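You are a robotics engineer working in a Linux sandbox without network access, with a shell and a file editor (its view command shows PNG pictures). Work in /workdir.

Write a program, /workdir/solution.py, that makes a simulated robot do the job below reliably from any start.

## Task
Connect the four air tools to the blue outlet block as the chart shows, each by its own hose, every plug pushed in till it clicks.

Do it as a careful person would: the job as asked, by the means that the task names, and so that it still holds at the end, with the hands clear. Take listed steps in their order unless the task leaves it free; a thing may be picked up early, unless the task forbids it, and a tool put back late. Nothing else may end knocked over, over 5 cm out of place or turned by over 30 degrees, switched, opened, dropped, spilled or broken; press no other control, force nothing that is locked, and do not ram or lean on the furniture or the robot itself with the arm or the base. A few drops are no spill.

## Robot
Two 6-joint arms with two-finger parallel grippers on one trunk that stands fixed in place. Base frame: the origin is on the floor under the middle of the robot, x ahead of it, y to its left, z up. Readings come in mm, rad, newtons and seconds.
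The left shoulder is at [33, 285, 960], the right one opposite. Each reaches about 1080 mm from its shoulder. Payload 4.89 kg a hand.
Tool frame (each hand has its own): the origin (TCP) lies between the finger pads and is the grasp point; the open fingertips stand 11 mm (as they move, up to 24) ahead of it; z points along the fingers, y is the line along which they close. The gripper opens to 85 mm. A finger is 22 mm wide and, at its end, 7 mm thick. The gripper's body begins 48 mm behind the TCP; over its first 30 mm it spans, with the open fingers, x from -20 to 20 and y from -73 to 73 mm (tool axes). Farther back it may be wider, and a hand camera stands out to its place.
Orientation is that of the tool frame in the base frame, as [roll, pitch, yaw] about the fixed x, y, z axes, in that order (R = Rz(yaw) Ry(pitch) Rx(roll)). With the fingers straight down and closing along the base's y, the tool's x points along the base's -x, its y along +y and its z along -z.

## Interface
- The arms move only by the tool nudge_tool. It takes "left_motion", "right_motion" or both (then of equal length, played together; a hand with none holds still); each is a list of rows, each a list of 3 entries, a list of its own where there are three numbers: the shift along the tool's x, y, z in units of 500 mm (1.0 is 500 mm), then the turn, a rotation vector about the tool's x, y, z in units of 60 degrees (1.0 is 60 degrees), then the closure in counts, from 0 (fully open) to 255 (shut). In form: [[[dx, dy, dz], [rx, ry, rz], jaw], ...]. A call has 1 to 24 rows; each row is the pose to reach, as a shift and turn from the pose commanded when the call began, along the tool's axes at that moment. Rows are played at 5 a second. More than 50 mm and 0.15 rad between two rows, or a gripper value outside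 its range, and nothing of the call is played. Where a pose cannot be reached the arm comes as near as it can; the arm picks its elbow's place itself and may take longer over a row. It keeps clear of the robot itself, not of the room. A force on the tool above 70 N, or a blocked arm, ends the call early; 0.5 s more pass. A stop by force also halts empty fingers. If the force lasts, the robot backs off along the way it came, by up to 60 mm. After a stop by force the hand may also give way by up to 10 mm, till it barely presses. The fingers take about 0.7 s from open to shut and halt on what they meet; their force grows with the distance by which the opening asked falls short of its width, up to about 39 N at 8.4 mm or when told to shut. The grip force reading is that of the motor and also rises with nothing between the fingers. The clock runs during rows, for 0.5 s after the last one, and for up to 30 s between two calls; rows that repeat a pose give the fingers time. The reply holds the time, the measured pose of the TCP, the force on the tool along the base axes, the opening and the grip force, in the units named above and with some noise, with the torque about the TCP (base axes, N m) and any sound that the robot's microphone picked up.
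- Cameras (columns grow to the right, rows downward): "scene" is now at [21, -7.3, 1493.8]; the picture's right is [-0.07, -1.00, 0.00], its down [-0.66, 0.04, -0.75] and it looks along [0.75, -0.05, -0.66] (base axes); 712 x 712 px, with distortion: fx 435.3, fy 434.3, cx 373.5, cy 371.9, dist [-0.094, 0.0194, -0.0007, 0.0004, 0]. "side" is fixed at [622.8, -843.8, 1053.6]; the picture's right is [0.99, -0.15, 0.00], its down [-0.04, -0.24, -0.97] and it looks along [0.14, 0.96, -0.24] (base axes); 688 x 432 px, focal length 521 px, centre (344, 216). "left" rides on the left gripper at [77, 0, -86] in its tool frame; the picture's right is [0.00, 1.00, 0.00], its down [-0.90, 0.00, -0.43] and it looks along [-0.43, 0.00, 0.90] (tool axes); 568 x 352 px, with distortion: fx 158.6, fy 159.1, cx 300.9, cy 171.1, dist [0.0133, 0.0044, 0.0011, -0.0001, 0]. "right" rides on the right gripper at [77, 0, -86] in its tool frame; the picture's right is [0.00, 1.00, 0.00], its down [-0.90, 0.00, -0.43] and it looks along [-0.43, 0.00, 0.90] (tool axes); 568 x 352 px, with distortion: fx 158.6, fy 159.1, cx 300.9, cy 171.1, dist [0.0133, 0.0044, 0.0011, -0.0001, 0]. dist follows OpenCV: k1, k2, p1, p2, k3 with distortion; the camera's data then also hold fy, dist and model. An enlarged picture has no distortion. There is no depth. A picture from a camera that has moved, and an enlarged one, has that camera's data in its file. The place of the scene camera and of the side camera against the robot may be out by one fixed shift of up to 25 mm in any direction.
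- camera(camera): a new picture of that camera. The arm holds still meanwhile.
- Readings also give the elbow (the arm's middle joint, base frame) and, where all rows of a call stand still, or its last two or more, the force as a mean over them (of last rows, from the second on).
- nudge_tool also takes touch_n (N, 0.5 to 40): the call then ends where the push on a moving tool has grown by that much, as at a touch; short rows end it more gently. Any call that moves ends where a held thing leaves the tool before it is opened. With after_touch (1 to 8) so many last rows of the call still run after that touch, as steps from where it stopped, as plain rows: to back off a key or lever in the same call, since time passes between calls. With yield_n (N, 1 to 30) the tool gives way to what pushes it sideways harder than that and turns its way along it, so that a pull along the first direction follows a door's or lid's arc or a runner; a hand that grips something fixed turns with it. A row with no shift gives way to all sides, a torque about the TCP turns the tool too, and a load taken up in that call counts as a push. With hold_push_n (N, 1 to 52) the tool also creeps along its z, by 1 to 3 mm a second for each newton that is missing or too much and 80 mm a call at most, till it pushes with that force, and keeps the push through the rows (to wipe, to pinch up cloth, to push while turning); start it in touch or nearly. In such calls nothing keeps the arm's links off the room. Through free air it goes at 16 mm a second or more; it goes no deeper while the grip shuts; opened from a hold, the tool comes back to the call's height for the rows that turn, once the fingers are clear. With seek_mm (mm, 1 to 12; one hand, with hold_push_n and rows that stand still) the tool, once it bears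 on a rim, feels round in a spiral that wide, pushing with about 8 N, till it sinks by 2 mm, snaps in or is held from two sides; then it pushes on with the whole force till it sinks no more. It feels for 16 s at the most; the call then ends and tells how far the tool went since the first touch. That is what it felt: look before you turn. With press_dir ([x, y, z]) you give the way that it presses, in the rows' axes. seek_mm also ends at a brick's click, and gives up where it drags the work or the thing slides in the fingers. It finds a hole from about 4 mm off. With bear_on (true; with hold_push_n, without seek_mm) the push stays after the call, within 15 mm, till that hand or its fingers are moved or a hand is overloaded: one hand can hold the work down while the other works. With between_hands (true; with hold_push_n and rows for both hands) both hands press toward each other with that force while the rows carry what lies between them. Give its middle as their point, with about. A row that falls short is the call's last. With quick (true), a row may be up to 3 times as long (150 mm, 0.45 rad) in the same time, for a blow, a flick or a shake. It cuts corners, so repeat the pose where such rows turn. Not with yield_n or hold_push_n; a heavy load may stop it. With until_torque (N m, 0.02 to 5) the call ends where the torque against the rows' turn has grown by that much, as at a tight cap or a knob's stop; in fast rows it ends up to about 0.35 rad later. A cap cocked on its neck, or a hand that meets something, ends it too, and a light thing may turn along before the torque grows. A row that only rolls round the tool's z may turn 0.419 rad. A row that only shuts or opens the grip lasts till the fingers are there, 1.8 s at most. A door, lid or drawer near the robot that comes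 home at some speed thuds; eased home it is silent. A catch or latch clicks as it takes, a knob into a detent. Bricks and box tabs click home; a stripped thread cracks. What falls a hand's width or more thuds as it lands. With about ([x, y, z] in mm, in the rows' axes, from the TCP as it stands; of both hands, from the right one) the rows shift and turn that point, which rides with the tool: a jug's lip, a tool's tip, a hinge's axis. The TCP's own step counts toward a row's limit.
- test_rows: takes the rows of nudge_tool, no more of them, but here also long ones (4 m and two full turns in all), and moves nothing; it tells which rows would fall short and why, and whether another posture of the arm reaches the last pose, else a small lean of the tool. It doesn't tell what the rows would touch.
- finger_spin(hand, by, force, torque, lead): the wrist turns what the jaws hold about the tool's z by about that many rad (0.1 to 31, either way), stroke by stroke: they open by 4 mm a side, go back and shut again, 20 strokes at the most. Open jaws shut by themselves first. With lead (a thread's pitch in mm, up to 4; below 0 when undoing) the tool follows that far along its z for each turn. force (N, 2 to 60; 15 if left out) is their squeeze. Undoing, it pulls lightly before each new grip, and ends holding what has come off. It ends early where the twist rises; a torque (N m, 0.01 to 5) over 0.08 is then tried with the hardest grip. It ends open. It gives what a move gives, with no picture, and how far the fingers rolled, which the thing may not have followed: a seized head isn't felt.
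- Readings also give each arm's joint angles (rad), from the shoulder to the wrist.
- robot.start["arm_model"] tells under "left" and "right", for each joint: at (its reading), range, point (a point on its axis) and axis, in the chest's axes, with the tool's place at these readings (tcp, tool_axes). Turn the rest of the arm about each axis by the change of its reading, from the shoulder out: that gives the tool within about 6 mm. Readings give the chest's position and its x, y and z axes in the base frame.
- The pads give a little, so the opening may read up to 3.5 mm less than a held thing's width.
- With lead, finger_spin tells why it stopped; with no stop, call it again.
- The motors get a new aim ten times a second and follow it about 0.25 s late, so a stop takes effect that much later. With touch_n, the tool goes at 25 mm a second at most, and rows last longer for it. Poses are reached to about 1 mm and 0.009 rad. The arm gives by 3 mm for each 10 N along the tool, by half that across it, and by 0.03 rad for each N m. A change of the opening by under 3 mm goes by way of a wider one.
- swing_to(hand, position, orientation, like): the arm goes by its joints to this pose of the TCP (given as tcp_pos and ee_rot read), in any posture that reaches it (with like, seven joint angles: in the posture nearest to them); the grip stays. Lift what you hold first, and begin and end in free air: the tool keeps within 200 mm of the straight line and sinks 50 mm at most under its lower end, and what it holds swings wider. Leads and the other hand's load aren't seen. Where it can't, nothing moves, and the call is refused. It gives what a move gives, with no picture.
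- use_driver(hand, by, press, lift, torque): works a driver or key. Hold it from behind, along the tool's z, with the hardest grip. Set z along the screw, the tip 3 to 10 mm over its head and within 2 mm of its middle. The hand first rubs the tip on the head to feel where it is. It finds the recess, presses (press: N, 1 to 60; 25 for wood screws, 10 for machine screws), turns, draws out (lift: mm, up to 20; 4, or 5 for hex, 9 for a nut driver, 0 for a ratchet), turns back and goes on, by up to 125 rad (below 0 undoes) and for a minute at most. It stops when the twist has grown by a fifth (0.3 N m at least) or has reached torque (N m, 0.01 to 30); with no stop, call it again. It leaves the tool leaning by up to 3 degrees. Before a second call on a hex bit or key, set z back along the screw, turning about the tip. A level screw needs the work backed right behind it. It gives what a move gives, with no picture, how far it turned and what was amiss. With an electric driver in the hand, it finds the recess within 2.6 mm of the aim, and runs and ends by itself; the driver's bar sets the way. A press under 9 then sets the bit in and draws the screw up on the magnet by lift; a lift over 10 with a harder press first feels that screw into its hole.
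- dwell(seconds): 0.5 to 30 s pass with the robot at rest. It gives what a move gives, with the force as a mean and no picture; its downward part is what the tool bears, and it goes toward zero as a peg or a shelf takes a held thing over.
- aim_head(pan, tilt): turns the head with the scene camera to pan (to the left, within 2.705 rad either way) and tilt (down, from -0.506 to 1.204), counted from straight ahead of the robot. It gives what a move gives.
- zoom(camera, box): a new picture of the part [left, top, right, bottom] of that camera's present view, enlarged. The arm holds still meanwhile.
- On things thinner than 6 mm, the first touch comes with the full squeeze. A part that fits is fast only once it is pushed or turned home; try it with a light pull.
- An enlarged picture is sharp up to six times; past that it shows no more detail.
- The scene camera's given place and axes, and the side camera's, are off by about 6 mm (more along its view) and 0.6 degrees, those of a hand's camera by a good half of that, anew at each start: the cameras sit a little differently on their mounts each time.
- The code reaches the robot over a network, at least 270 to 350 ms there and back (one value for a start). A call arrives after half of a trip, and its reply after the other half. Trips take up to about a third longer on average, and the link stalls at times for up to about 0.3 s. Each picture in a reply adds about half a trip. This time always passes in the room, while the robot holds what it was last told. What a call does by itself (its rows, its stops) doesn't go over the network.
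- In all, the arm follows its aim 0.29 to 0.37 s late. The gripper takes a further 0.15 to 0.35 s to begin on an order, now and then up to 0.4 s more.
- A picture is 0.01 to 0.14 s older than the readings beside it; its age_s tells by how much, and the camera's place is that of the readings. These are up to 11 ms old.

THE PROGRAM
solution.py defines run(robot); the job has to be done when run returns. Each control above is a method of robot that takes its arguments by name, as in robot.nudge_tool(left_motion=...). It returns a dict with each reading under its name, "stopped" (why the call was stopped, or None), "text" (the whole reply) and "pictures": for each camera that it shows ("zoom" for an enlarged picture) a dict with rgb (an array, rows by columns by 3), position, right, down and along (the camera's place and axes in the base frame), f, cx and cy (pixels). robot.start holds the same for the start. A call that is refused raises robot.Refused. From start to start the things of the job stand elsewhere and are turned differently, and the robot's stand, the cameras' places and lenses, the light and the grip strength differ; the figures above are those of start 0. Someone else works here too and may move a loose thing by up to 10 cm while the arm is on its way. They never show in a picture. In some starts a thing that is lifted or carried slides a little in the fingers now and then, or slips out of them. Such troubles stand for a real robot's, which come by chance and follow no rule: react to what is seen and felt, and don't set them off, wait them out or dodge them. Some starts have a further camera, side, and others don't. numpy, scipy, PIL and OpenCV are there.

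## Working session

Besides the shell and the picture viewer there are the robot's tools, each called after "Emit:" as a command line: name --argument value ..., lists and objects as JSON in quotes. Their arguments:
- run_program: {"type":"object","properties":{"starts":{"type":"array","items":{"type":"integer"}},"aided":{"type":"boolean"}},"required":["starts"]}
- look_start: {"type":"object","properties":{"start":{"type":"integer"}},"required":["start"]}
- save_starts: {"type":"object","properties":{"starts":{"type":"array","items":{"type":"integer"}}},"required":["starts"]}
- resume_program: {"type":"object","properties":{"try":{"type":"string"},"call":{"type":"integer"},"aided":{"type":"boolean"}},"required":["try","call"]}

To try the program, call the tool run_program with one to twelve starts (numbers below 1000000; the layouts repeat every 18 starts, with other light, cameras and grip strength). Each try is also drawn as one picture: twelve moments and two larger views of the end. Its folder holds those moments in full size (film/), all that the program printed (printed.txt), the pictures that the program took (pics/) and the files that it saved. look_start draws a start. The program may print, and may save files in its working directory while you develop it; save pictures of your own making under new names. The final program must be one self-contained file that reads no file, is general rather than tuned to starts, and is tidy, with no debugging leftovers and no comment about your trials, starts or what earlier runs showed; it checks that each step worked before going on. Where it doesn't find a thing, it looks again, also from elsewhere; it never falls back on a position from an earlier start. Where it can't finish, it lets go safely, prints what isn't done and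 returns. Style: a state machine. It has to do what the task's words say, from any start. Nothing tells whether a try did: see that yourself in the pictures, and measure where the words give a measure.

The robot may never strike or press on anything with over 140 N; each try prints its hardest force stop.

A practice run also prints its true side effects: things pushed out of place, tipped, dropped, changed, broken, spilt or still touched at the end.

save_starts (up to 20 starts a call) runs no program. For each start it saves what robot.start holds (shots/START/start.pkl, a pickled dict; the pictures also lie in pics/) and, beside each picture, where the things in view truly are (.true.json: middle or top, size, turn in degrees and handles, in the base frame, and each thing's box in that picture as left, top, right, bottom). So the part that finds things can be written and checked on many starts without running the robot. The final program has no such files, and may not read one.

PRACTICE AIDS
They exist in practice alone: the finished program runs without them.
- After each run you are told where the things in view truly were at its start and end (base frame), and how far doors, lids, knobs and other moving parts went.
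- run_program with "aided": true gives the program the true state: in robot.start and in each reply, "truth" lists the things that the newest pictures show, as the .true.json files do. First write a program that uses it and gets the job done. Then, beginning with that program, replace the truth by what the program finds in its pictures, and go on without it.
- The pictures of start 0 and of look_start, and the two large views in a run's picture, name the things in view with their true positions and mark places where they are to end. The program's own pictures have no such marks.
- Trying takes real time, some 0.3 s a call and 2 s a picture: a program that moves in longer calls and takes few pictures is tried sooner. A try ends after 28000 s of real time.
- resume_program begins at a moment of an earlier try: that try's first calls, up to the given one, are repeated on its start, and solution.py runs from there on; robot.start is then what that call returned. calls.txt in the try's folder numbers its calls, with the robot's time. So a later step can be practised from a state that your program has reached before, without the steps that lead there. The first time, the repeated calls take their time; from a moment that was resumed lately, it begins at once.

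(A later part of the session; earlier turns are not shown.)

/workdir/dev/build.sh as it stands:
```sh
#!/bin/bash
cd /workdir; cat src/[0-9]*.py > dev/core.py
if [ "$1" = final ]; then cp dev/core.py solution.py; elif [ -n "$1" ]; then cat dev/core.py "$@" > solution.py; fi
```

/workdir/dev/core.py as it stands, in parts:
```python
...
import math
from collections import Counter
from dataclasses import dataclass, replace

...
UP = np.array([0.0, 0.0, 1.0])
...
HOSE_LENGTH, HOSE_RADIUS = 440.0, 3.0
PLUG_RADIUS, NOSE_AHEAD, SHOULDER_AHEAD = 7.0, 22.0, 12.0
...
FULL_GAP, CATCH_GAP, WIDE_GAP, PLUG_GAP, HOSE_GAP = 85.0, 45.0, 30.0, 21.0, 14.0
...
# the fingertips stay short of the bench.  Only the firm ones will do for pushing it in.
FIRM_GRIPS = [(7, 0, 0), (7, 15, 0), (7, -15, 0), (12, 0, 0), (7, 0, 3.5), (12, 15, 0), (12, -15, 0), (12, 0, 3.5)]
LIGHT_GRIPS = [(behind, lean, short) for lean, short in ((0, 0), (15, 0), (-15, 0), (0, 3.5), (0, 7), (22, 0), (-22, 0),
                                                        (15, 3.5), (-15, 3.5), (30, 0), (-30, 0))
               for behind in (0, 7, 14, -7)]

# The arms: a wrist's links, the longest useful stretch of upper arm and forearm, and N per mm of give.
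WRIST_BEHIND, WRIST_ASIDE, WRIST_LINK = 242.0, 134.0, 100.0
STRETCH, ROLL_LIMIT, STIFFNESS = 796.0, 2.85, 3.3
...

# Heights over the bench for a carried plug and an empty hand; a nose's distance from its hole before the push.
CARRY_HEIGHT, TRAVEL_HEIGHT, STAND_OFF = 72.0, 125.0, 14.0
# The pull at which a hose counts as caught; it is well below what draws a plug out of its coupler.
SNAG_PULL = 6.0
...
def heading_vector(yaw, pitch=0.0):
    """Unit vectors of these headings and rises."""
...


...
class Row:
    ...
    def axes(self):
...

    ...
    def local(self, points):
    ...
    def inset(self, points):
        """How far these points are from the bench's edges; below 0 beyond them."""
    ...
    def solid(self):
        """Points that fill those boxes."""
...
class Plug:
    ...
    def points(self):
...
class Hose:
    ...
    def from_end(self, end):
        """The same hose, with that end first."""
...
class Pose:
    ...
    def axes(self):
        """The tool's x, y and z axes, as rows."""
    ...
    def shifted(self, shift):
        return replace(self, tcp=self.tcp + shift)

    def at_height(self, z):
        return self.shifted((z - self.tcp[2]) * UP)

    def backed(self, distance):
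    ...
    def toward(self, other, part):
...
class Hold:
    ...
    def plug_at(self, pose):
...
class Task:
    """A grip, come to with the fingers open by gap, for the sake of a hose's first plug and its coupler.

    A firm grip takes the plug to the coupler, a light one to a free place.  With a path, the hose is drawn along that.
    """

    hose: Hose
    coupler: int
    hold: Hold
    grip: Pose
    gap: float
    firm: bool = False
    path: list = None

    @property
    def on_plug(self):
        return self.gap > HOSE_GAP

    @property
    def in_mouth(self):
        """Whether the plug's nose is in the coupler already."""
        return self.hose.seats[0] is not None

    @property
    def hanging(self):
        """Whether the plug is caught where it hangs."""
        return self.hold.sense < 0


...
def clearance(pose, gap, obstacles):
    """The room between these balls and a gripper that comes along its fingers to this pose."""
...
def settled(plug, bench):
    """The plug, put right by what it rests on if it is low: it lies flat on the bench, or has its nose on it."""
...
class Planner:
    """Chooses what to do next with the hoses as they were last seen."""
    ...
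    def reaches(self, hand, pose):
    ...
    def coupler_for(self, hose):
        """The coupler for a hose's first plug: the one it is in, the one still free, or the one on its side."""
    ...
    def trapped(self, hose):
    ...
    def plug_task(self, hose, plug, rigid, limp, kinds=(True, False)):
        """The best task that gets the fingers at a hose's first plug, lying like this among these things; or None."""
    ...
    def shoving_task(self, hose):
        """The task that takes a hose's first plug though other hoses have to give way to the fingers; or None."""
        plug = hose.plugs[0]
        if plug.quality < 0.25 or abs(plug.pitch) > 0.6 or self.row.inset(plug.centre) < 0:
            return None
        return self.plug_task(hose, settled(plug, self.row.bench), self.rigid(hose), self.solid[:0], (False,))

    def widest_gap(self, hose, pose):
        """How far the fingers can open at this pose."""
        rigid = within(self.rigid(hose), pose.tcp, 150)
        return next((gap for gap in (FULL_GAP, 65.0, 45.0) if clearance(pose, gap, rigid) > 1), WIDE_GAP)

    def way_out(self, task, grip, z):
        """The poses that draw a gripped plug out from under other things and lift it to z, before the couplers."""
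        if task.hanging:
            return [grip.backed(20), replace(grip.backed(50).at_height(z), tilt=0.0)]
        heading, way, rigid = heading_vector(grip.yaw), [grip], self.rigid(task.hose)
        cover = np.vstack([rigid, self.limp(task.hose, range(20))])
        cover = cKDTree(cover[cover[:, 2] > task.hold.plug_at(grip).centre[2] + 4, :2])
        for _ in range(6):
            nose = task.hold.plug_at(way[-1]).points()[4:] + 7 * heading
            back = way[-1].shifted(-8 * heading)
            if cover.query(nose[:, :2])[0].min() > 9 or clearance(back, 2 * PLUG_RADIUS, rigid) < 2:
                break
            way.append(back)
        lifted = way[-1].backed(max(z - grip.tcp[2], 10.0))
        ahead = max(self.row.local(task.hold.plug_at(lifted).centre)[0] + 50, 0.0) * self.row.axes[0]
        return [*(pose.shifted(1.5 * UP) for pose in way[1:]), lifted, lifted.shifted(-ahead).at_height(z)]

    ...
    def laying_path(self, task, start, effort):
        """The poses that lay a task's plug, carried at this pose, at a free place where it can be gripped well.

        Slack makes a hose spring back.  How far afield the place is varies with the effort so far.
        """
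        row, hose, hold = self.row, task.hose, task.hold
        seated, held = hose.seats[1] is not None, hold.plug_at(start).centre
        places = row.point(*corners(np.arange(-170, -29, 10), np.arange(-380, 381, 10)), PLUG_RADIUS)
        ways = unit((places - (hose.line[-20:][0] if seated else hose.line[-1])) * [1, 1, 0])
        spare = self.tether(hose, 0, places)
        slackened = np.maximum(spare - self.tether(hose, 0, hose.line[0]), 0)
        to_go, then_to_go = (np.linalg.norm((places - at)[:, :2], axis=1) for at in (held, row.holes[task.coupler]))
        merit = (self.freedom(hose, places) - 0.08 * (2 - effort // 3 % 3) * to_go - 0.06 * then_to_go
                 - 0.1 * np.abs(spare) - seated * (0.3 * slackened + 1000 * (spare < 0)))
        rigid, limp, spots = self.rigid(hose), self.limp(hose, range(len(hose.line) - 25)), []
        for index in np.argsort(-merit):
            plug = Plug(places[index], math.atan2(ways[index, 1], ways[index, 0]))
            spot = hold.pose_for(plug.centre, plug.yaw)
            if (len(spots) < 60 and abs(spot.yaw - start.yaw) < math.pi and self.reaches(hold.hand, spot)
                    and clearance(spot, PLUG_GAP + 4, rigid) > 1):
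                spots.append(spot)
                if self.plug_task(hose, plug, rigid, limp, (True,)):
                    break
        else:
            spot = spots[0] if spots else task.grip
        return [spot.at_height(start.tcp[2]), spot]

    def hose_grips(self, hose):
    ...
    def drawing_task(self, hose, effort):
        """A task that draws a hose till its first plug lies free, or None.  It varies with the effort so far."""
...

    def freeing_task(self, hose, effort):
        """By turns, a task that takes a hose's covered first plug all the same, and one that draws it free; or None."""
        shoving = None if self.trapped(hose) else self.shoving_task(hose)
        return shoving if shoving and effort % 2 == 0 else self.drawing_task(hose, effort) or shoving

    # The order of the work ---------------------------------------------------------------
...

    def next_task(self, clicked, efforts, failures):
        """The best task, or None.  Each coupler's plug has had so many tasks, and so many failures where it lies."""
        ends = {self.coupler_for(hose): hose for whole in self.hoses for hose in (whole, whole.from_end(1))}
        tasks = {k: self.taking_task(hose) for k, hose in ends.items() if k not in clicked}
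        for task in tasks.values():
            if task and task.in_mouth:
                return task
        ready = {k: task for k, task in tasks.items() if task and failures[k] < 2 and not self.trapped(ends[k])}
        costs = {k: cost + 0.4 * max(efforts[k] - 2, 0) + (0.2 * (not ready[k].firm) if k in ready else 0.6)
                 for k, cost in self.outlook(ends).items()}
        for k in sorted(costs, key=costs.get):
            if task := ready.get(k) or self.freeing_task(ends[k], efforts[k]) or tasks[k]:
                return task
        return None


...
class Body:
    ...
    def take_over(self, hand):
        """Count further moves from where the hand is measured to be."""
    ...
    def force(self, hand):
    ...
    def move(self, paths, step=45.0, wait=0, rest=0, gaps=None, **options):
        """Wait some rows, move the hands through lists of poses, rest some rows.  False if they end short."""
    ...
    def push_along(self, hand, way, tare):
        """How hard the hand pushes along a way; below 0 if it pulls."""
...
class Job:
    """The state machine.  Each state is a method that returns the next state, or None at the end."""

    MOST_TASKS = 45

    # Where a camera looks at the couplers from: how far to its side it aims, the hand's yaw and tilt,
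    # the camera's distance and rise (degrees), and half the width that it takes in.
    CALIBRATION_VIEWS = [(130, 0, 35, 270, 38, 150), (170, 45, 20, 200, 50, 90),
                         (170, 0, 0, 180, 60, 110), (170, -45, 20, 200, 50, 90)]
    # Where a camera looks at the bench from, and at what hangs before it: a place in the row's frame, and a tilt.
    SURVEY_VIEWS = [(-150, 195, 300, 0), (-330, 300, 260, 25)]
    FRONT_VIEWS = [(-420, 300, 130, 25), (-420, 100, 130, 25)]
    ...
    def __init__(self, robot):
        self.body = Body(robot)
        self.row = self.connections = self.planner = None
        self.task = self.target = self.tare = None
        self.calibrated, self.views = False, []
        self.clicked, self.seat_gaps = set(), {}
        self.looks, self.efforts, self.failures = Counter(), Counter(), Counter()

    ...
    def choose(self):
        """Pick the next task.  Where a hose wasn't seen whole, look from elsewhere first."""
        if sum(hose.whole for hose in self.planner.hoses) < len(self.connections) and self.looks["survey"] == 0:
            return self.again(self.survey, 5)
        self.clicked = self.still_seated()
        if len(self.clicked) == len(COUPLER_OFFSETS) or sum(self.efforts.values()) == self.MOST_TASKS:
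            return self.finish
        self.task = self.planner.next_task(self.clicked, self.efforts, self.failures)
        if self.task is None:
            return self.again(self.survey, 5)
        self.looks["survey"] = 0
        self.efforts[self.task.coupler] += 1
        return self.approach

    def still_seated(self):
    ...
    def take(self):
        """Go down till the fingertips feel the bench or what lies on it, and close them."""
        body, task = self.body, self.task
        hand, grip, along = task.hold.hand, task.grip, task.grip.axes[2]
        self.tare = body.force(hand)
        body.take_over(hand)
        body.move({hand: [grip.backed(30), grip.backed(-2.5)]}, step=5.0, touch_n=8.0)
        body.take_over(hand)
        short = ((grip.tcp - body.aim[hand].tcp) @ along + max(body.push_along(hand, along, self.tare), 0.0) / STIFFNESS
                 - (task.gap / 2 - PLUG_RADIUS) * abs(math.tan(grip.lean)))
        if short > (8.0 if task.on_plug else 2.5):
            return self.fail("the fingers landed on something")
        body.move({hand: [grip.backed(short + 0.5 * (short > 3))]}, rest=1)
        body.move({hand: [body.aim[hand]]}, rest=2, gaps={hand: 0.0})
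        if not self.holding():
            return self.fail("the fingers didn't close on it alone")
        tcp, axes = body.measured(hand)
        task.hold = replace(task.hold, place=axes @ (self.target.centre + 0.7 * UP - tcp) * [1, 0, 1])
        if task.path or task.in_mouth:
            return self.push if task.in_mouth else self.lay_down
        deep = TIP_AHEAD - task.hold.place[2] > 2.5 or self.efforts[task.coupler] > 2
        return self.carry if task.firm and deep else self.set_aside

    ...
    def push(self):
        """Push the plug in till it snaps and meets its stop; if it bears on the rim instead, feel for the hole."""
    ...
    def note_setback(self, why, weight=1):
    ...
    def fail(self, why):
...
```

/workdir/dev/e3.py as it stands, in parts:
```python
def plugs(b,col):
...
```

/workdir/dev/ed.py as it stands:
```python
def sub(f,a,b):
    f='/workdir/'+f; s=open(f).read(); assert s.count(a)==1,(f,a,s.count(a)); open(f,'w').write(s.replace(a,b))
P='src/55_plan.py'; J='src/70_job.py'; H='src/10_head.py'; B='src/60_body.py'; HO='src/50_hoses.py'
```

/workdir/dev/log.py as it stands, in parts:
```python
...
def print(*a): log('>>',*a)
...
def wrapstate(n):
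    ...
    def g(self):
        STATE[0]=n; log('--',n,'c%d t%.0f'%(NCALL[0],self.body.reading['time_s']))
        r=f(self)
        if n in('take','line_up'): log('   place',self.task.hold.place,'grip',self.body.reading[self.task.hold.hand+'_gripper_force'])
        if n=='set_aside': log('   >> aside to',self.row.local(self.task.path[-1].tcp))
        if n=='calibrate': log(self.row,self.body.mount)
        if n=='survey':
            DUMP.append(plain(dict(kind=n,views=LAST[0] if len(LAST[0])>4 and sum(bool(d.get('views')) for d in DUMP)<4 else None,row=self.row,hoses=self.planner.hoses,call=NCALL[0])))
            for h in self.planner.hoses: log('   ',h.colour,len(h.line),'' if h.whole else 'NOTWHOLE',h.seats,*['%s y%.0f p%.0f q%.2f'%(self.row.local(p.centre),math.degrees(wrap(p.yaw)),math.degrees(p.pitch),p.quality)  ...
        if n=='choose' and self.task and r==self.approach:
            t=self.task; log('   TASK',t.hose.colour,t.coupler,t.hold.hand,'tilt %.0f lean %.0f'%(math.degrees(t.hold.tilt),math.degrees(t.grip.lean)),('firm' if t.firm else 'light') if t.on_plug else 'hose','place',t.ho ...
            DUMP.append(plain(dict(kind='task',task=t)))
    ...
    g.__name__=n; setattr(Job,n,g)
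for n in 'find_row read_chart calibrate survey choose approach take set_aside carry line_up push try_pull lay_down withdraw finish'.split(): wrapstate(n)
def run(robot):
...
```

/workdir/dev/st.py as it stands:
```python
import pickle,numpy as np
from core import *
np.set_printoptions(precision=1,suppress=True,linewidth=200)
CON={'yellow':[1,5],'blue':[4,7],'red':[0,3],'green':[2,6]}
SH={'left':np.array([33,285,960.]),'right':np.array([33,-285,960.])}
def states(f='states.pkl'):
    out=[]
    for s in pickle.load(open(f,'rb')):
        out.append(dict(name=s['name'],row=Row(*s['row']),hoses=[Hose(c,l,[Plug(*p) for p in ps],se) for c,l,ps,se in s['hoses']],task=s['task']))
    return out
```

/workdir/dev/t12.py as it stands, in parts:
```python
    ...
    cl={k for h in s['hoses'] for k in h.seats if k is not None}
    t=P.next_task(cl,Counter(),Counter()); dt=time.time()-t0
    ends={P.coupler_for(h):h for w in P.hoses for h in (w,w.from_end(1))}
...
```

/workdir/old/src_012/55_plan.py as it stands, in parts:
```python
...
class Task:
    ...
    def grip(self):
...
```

View /workdir/dev/a.png

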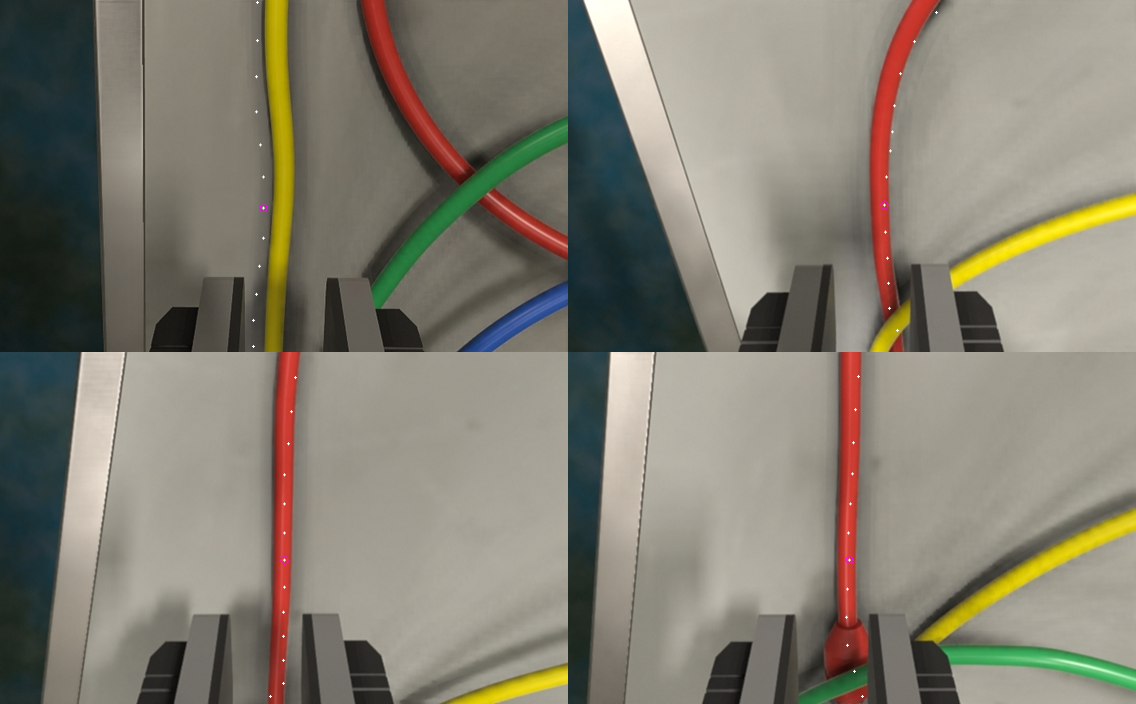

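```bash
cd /workdir/dev && export OMP_NUM_THREADS=1; cat > e10.py <<'EOF'
from ed import *
sub(H,'from collections import Counter\n','from collections import Counter, defaultdict\n')
sub(H,'''               for behind in (0, 7, 14, -7)]
''','''               for behind in (0, 7, 14, -7)]
# How far ahead of a covered plug's grip the open fingers may come down, to slide to it from there; the best first.
LANDINGS = sorted(range(-60, 61, 4), key=lambda ahead: max(-ahead, 1.3 * ahead))
''')
sub(H,'''FIRM_GRIPS = [(7, 0, 0), (7, 15, 0), (7, -15, 0), (12, 0, 0), (7, 0, 3.5), (12, 15, 0), (12, -15, 0), (12, 0, 3.5)]
LIGHT_GRIPS = [(behind, lean, short) for lean, short in ((0, 0), (15, 0), (-15, 0), (0, 3.5), (0, 7), (22, 0), (-22, 0),
                                                        (15, 3.5), (-15, 3.5), (30, 0), (-30, 0))
''','''FIRM_GRIPS = [(7, 0, 0), (7, 15, 0), (7, -15, 0), (12, 0, 0), (7, 0, 3.5), (12, 15, 0), (12, -15, 0), (12, 0, 3.5)]
LIGHT_GRIPS = [(behind, lean, short)
               for lean, short in ((0, 0), (15, 0), (-15, 0), (0, 3.5), (0, 7), (22, 0), (-22, 0),
                                   (15, 3.5), (-15, 3.5), (30, 0), (-30, 0))
''')
sub(P,'''    A firm grip takes the plug to the coupler, a light one to a free place.  With a path, the hose is drawn along that.
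''','''    A firm grip takes the plug to the coupler, a light one to a free place.  With a path, the hose is drawn along that.
    With a landing, the fingers come down that far ahead of the grip and slide to it.
''')
sub(P,'''    path: list = None
''','''    path: list = None
    landing: float = 0.0
''')
sub(P,'''        return replace(self, tcp=self.tcp + shift)
''','''        return replace(self, tcp=self.tcp + shift)

    def ahead(self, distance):
        return self.shifted(distance * heading_vector(self.yaw))
''')
sub(P,'''        """The task that takes a hose's first plug though other hoses have to give way to the fingers; or None."""
        plug = hose.plugs[0]
        if plug.quality < 0.25 or abs(plug.pitch) > 0.6 or self.row.inset(plug.centre) < 0:
            return None
        return self.plug_task(hose, settled(plug, self.row.bench), self.rigid(hose), self.solid[:0], (False,))
''','''        """The task that takes a hose's first plug though other hoses have to give way to the fingers; or None.

        Where there is room near by, the fingers come down there, astride the plug's line, and shove the others off it.
        """
        plug, rigid, limp = hose.plugs[0], self.rigid(hose), self.limp(hose, range(20))
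        if plug.quality < 0.25 or abs(plug.pitch) > 0.6 or self.row.inset(plug.centre) < 0:
            return None
        task = self.plug_task(hose, settled(plug, self.row.bench), rigid, self.solid[:0])
        for landing in LANDINGS if task else ():
            pose = task.grip.ahead(landing)
            along, across, _ = pose.axes @ (hose.line[:12] - pose.tcp).T
            if (np.all(np.abs(across[np.abs(along) < 15]) < PLUG_GAP / 2 - HOSE_RADIUS - 1.5)
                    and clearance(pose, PLUG_GAP, limp) > 2 and self.reaches(task.hold.hand, pose.backed(70))
                    and all(clearance(pose.toward(task.grip, part), PLUG_GAP, rigid) > 1 for part in (0, 0.3, 0.6))):
                return replace(task, landing=landing)
        return task and replace(task, firm=False)

    def cornered(self, hose):
        """Whether a loose hose's first plug lies too close to the fixtures for a firm grip."""
        plug = settled(hose.plugs[0], self.row.bench)
        return (hose.seats == [None, None] and plug.seen and self.row.local(plug.centre)[0] > -40
                and not self.plug_task(hose, plug, self.solid, self.solid[:0], (True,)))
''')
sub(P,'''        for _ in range(6):
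            nose = task.hold.plug_at(way[-1]).points()[4:] + 7 * heading
            back = way[-1].shifted(-8 * heading)
''','''        for _ in range(0 if task.landing > 0 else 7):
            nose = task.hold.plug_at(way[-1]).points()[4:] + 7 * heading_vector(grip.yaw)
            back = way[-1].ahead(-8)
''')
sub(P,'heading, way, rigid = heading_vector(grip.yaw), [grip], self.rigid(task.hose)','way, rigid = [grip], self.rigid(task.hose)')
sub(P,'''        return [spot.at_height(start.tcp[2]), spot]
''','''        return [spot.at_height(start.tcp[2]), spot.shifted(RELEASE_HEIGHT * UP)]
''')
sub(H,'''# Heights over the bench for a carried plug and an empty hand; a nose's distance from its hole before the push.
CARRY_HEIGHT, TRAVEL_HEIGHT, STAND_OFF = 72.0, 125.0, 14.0
''','''# Heights over the bench for a carried plug, an empty hand, and the underside of a plug that is let go.
CARRY_HEIGHT, TRAVEL_HEIGHT, RELEASE_HEIGHT = 72.0, 125.0, 3.0
# A nose's distance from its hole before the push.
STAND_OFF = 14.0
''')
sub(P,'''    def freeing_task(self, hose, effort):
        """By turns, a task that takes a hose's covered first plug all the same, and one that draws it free; or None."""
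        shoving = None if self.trapped(hose) else self.shoving_task(hose)
        return shoving if shoving and effort % 2 == 0 else self.drawing_task(hose, effort) or shoving
''','''    def freeing_task(self, hose, effort, repeats):
        """By turns, a task that takes a hose's covered first plug all the same, and one that draws it free; or None."""
        shoving = None if self.trapped(hose) else self.shoving_task(hose)
        if shoving and (effort % 2 == 0 or (shoving.firm and not repeats)):
            return shoving
        return self.drawing_task(hose, effort) or shoving
''')
sub(P,'''    def next_task(self, clicked, efforts, failures):
        """The best task, or None.  Each coupler's plug has had so many tasks, and so many failures where it lies."""
''','''    def next_task(self, clicked, efforts, tried):
        """The best task, or None.  Each coupler's plug has had so many tasks, and was tried at these places."""
''')
sub(P,'''        ready = {k: task for k, task in tasks.items() if task and failures[k] < 2 and not self.trapped(ends[k])}
''','''        for k in tasks:
            if efforts[k] < 2 and self.cornered(ends[k]) and (task := tasks[k] or self.drawing_task(ends[k], 0)):
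                return task
        repeats = {k: sum(math.dist(place, ends[k].line[0]) < 25 for place in tried[k]) for k in tasks}
        ready = {k: task for k, task in tasks.items() if task and repeats[k] < 2 and not self.trapped(ends[k])}
''')
sub(P,'self.freeing_task(ends[k], efforts[k]) or','self.freeing_task(ends[k], efforts[k], repeats[k]) or')
sub(J,'MOST_TASKS = 45','MOST_TASKS = 60')
sub(J,'self.looks, self.efforts, self.failures = Counter(), Counter(), Counter()','self.looks, self.efforts, self.tried = Counter(), Counter(), defaultdict(list)')
sub(J,'self.efforts, self.failures)','self.efforts, self.tried)')
sub(J,'''        self.efforts[self.task.coupler] += 1
''','''        self.efforts[self.task.coupler] += 1
        self.tried[self.task.coupler].append(self.task.hose.line[0])
''')
sub(J,'''        hand, grip, along = task.hold.hand, task.grip, task.grip.axes[2]
        self.tare = body.force(hand)
        body.take_over(hand)
        body.move({hand: [grip.backed(30), grip.backed(-2.5)]}, step=5.0, touch_n=8.0)
        body.take_over(hand)
        short = ((grip.tcp - body.aim[hand].tcp) @ along + max(body.push_along(hand, along, self.tare), 0.0) / STIFFNESS
                 - (task.gap / 2 - PLUG_RADIUS) * abs(math.tan(grip.lean)))
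        if short > (8.0 if task.on_plug else 2.5):
            return self.fail("the fingers landed on something")
        body.move({hand: [grip.backed(short + 0.5 * (short > 3))]}, rest=1)
        body.move({hand: [body.aim[hand]]}, rest=2, gaps={hand: 0.0})
''','''        hand, spot, along = task.hold.hand, task.grip.ahead(task.landing), task.grip.axes[2]
        self.tare = body.force(hand)
        body.take_over(hand)
        body.move({hand: [spot.backed(52 if task.landing else 30), spot.backed(-2.5)]}, step=5.0, touch_n=8.0)
        body.take_over(hand)
        short = (spot.tcp - body.aim[hand].tcp) @ along - (task.gap / 2 - PLUG_RADIUS) * abs(math.tan(spot.lean))
        if short > (7.0 if task.on_plug else 2.8):
            return self.fail("the fingers landed on something")
        short += max(body.push_along(hand, along, self.tare), 0.0) / STIFFNESS
        if task.landing:
            task.firm &= self.slide(spot.backed(short))
        body.move({hand: [task.grip.backed(short + 0.5 * (short > 3))]}, rest=1)
        body.move({hand: [body.aim[hand]]}, rest=2, gaps={hand: 0.0})
''')
EOF
echo "(draft, not applied yet)"
```

```text
(draft, not applied yet)
```

```bash
cd /workdir/dev && export OMP_NUM_THREADS=1; python - <<'EOF'
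s=open('e10.py').read()
s=s[:s.index("sub(J,'''        hand, grip, along = task.hold.hand")]
s+=r"""
sub(J,'''    def take(self):
        \"\"\"Go down till the fingertips feel the bench or what lies on it, and close them.\"\"\"
        body, task = self.body, self.task
        hand, grip, along = task.hold.hand, task.grip, task.grip.axes[2]
        self.tare = body.force(hand)
        body.take_over(hand)
        body.move({hand: [grip.backed(30), grip.backed(-2.5)]}, step=5.0, touch_n=8.0)
        body.take_over(hand)
        short = ((grip.tcp - body.aim[hand].tcp) @ along + max(body.push_along(hand, along, self.tare), 0.0) / STIFFNESS
                 - (task.gap / 2 - PLUG_RADIUS) * abs(math.tan(grip.lean)))
        if short > (8.0 if task.on_plug else 2.5):
            return self.fail("the fingers landed on something")
        body.move({hand: [grip.backed(short + 0.5 * (short > 3))]}, rest=1)
        body.move({hand: [body.aim[hand]]}, rest=2, gaps={hand: 0.0})
''','''    def descend(self):
        \"\"\"Go down till the fingertips feel the bench or what lies on it.\"\"\"
        body, task = self.body, self.task
        hand, spot, along = task.hold.hand, task.grip.ahead(task.landing), task.grip.axes[2]
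        self.tare = body.force(hand)
        body.take_over(hand)
        body.move({hand: [spot.backed(55 if task.landing else 30), spot.backed(-2.5)]}, step=5.0, touch_n=8.0)
        body.take_over(hand)
        short = (spot.tcp - body.aim[hand].tcp) @ along - (task.gap / 2 - PLUG_RADIUS) * abs(math.tan(spot.lean))
        if short > (7.0 if task.on_plug else 2.8):
            return self.fail("the fingers landed on something")
        short += max(body.push_along(hand, along, self.tare), 0.0) / STIFFNESS
        body.move({hand: [spot.backed(short + 0.5 * (short > 3))]}, rest=1)
        return self.slide if task.landing else self.take

    def slide(self):
        \"\"\"Slide the open fingers from their landing to the plug.  If they stop short, the grip is only a light one.\"\"\"
        body, task = self.body, self.task
        hand = task.hold.hand
        body.move({hand: [body.aim[hand].backed(1.5)]})
        task.firm &= body.move({hand: [body.aim[hand].ahead(-task.landing)]}, step=4.0, touch_n=SNAG_PULL)
        body.move({hand: [body.aim[hand].backed(-1.5)]})
        return self.take

    def take(self):
        \"\"\"Close the fingers, and see that they hold the right thing.\"\"\"
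        body, task = self.body, self.task
        hand = task.hold.hand
        body.move({hand: [body.aim[hand]]}, rest=2, gaps={hand: 0.0})
''')
sub(J,'return self.take if there else','return self.descend if there else')
sub(J,'''task.grip.lean)
        return self.take
''','''task.grip.lean)
        return self.descend
''')
sub(J,'''        self.note_setback("it is caught on something", 2)
''','''        self.report("it is caught on something")
        self.tried[task.coupler].append(task.hose.line[0])
''')
sub(J,'task.on_plug and not task.path:','task.on_plug and not task.path and not task.landing:')
sub(J,'        self.note_setback(why)\n        body.move','        self.report(why)\n        body.move')
sub(J,'        self.failures[task.coupler] = 0\n','')
sub(J,'''    def note_setback(self, why, weight=1):
        print(f"The {self.task.hose.colour} hose: {why}.")
        self.failures[self.task.coupler] += weight

    def fail(self, why):
        self.note_setback(why)
''','''    def report(self, setback):
        print(f"The {self.task.hose.colour} hose: {setback}.")

    def fail(self, why):
        self.report(why)
''')
"""
open('e10.py','w').write(s)
EOF
PYTHONPATH=. python e10.py && sed -i "s/approach take set_aside/approach descend slide take set_aside/; s/'SHOVE' if getattr(t,'shove',0) else ''/'SLIDE %d'%t.landing if t.landing else 'SHOVE' if getattr(t,'shove',0) else ''/" log.py && sed -i 's/next_task(cl,Counter(),Counter())/next_task(cl,Counter(),defaultdict(list))/' t12.py && ./build.sh && python lint.py 1 && cat > t44.py <<'EOF'
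from st import *
S=states('states2.pkl')
for s in S:
    t=s['task']
    if not t or 'SHOVE' not in t['txt'] or int(s['name'].split('.')[0])<18: continue
    h=[h for h in s['hoses'] if h.colour==t['colour']][0]
    if math.dist(h.line[0],t['line'][0])>1: h=h.from_end(1)
    P=Planner(s['row'],SH,CON,s['hoses']); q=P.shoving_task(h)
    print(s['name'],q and (q.landing,q.firm,round(math.degrees(q.grip.lean))),end=' | ')
print()
seen=set()
for s in S[::-1]:
    run,i=s['name'].split(':'); lay=int(run.split('.')[1])%18
    if i!='0' or lay in seen: continue
    seen.add(lay); P=Planner(s['row'],SH,CON,s['hoses']); row=s['row']
    cs=[(h.colour,P.coupler_for(h),row.local(h.line[0]).round().tolist()[:2]) for w in P.hoses for h in (w,w.from_end(1)) if P.cornered(h)]
    t=P.next_task(set(),Counter(),defaultdict(list))
    if cs: print(lay,s['name'],cs,'=>',t.hose.colour,t.coupler,'plug' if t.on_plug else 'hose',row.local(t.grip.tcp).round().tolist()[:2],t.path and row.local(t.path[-1].tcp).round().tolist()[:2])
EOF
python t44.py
```

```text
1770 lines; 0 over 120
19.74:21 None | 19.75:8 (0.0, False, 0) | 19.75:9 (36, True, 0) | 19.78:15 (0.0, False, 0) | 19.82:11 (40, True, 0) | 19.82:18 (-28, True, 0) | 20.102:9 (52, True, 0) | 20.102:11 (-12, True, 0) | 20.105:8 (0.0, False, 15) | 20.106:9 (0.0, False, 0) | 20.106:14 (0.0, False, 0) | 20.107:11 (0.0, False, 0) | 20.113:3 (0.0, False, 30) | 21.118:8 (0.0, False, 0) | 21.118:10 (0.0, False, 0) | 21.124:10 (0.0, False, 0) | 21.124:12 (0.0, False, 0) | 21.124:14 (0.0, False, 0) | 21.124:16 (0.0, False, 0) | 21.124:19 (-56, True, 0) | 21.125:8 (0.0, False, -15) | 24.141:8 (0.0, False, 15) | 24.141:10 (-20, True, 0) | 24.142:9 (0.0, False, 0) | 24.142:11 (0.0, False, 0) | 24.144:10 (0.0, False, 15) | 24.144:12 (0.0, False, 15)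 | 24.144:15 (-16, True, 0) | 24.144:17 (-16, True, 0) | 24.144:19 (-32, True, 0) | 24.147:8 (40, True, 0) | 24.147:12 (48, True, 0) | 24.149:10 (0.0, False, 0) | 
5 24.149:0 [('yellow', 5, [-6.0, -116.0])] => yellow 5 plug [-15.0, -123.0] None
0 24.144:0 [('red', 3, [6.0, -116.0])] => red 3 hose [-41.0, 261.0] [-176.0, 276.0]
16 24.142:0 [('red', 3, [-16.0, -178.0])] => red 3 plug [-27.0, -186.0] None
15 24.141:0 [('yellow', 1, [-10.0, 153.0]), ('red', 3, [-21.0, -192.0])] => yellow 1 hose [-45.0, -257.0] [-45.0, -287.0]
14 24.140:0 [('red', 0, [-13.0, 185.0])] => red 0 plug [-24.0, 193.0] None
13 24.139:0 [('yellow', 1, [-23.0, 162.0])] => yellow 1 plug [-31.0, 163.0] None
12 24.138:0 [('red', 0, [3.0, 250.0])] => red 0 hose [-75.0, -125.0] [-135.0, -244.0]
10 21.118:0 [('blue', 7, [-19.0, -166.0])] => blue 7 hose [-61.0, -1.0] [-76.0, 29.0]
8 21.116:0 [('red', 0, [-6.0, 221.0])] => red 0 plug [-51.0, -247.0] [-51.0, -277.0]
7 21.115:0 [('yellow', 1, [-15.0, 96.0]), ('red', 3, [1.0, -119.0])] => yellow 1 plug [-25.0, 105.0] None
```

```bash
cd /workdir/dev && export OMP_NUM_THREADS=1; cat > e11.py <<'EOF'
from ed import *
sub(P,'''        plug, rigid, limp = hose.plugs[0], self.rigid(hose), self.limp(hose, range(20))
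        if plug.quality < 0.25''','''        plug, rigid, shadows = hose.plugs[0], self.rigid(hose), self.limp(hose, range(20))
        shadows[:, 2] = self.row.bench + HOSE_RADIUS
        if plug.quality < 0.25''')
sub(P,'clearance(pose, PLUG_GAP, limp) > 2 and self.reaches','clearance(pose, PLUG_GAP, shadows) > 1 and self.reaches')
sub(H,'range(-60, 61, 4)','range(-72, 73, 4)')
EOF
PYTHONPATH=. python e11.py && ./build.sh && python t44.py | head -1
```

```text
19.74:21 None | 19.75:8 (-68, True, 0) | 19.75:9 (28, True, 0) | 19.78:15 (-32, True, 0) | 19.82:11 (32, True, 0) | 19.82:18 (-24, True, 0) | 20.102:9 (28, True, 0) | 20.102:11 (-12, True, 0) | 20.105:8 (0.0, False, 15) | 20.106:9 (0.0, False, 0) | 20.106:14 (-60, True, 0) | 20.107:11 (64, True, 0) | 20.113:3 (0, False, 30) | 21.118:8 (0.0, False, 0) | 21.118:10 (0.0, False, 0) | 21.124:10 (0, True, 0) | 21.124:12 (0.0, False, 0) | 21.124:14 (0.0, False, 0) | 21.124:16 (0.0, False, 0) | 21.124:19 (-48, True, 0) | 21.125:8 (0, True, -15) | 24.141:8 (-64, False, 15) | 24.141:10 (-16, True, 0) | 24.142:9 (0.0, False, 0) | 24.142:11 (0.0, False, 0) | 24.144:10 (-20, True, 15) | 24.144:12 (0.0, False, 15) | 24.144:15 (-16, True, 0) | 24.144:17 (-12, True, 0) | 24.144:19 (-28, True, 0) | 24.147:8 (24, True, 0) | 24.147:12 (48, True, 0) | 24.149:10 (56, True, 0) | 
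```

```bash
cd /workdir/dev && ls . ../src ../old && cat build.sh && wc -l ../src/*.py
```

```text
.:
a.png
b.png
ba.py
build.sh
conn.pkl
core.py
draw.py
drop.py
e1.py
e10.py
e11.py
e2.py
e3.py
e4.py
e5.py
e6.py
e7.py
e8.py
e9.py
ed.py
ev2.py
events.py
fb.py
kin.py
ld.py
lib.py
lineups.pkl
lint.py
log.py
m.py
m0.png
m1.png
m2.png
mont.py
pushes.py
st.py
states.pkl
states2.pkl
sv.py
sv2.py
t1.py
t10.py
t11.py
t12.py
t2.py
t20.py
t21.py
t22.py
t23.py
t24.py
t25.py
t26.py
t27.py
t28.py
t29.py
t3.py
t30.py
t31.py
t32.py
t33.py
t4.py
t40.py
t41.py
t42.py
t43.py
t44.py
t5.py
t6.py
t7.py
t8.py
t9.py
tchart.py
tidy1.py
tl.py
tools.py
top.py
tx.py
wire.py
x1.py
x2.py
x3.py
x4.py
x5.py

../old:
final_022.py
src_009
src_012
src_013
src_014
src_015
src_016
src_017
src_018
src_019
src_020
src_021
src_022

../src:
10_head.py
20_view.py
30_row.py
40_chart.py
50_hoses.py
55_plan.py
60_body.py
70_job.py
#!/bin/bash
cd /workdir; cat src/[0-9]*.py > dev/core.py
if [ "$1" = final ]; then cp dev/core.py solution.py; elif [ -n "$1" ]; then cat dev/core.py "$@" > solution.py; fi
  100 ../src/10_head.py
  130 ../src/20_view.py
  127 ../src/30_row.py
  120 ../src/40_chart.py
  224 ../src/50_hoses.py
  518 ../src/55_plan.py
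  141 ../src/60_body.py
  410 ../src/70_job.py
 1770 total
```

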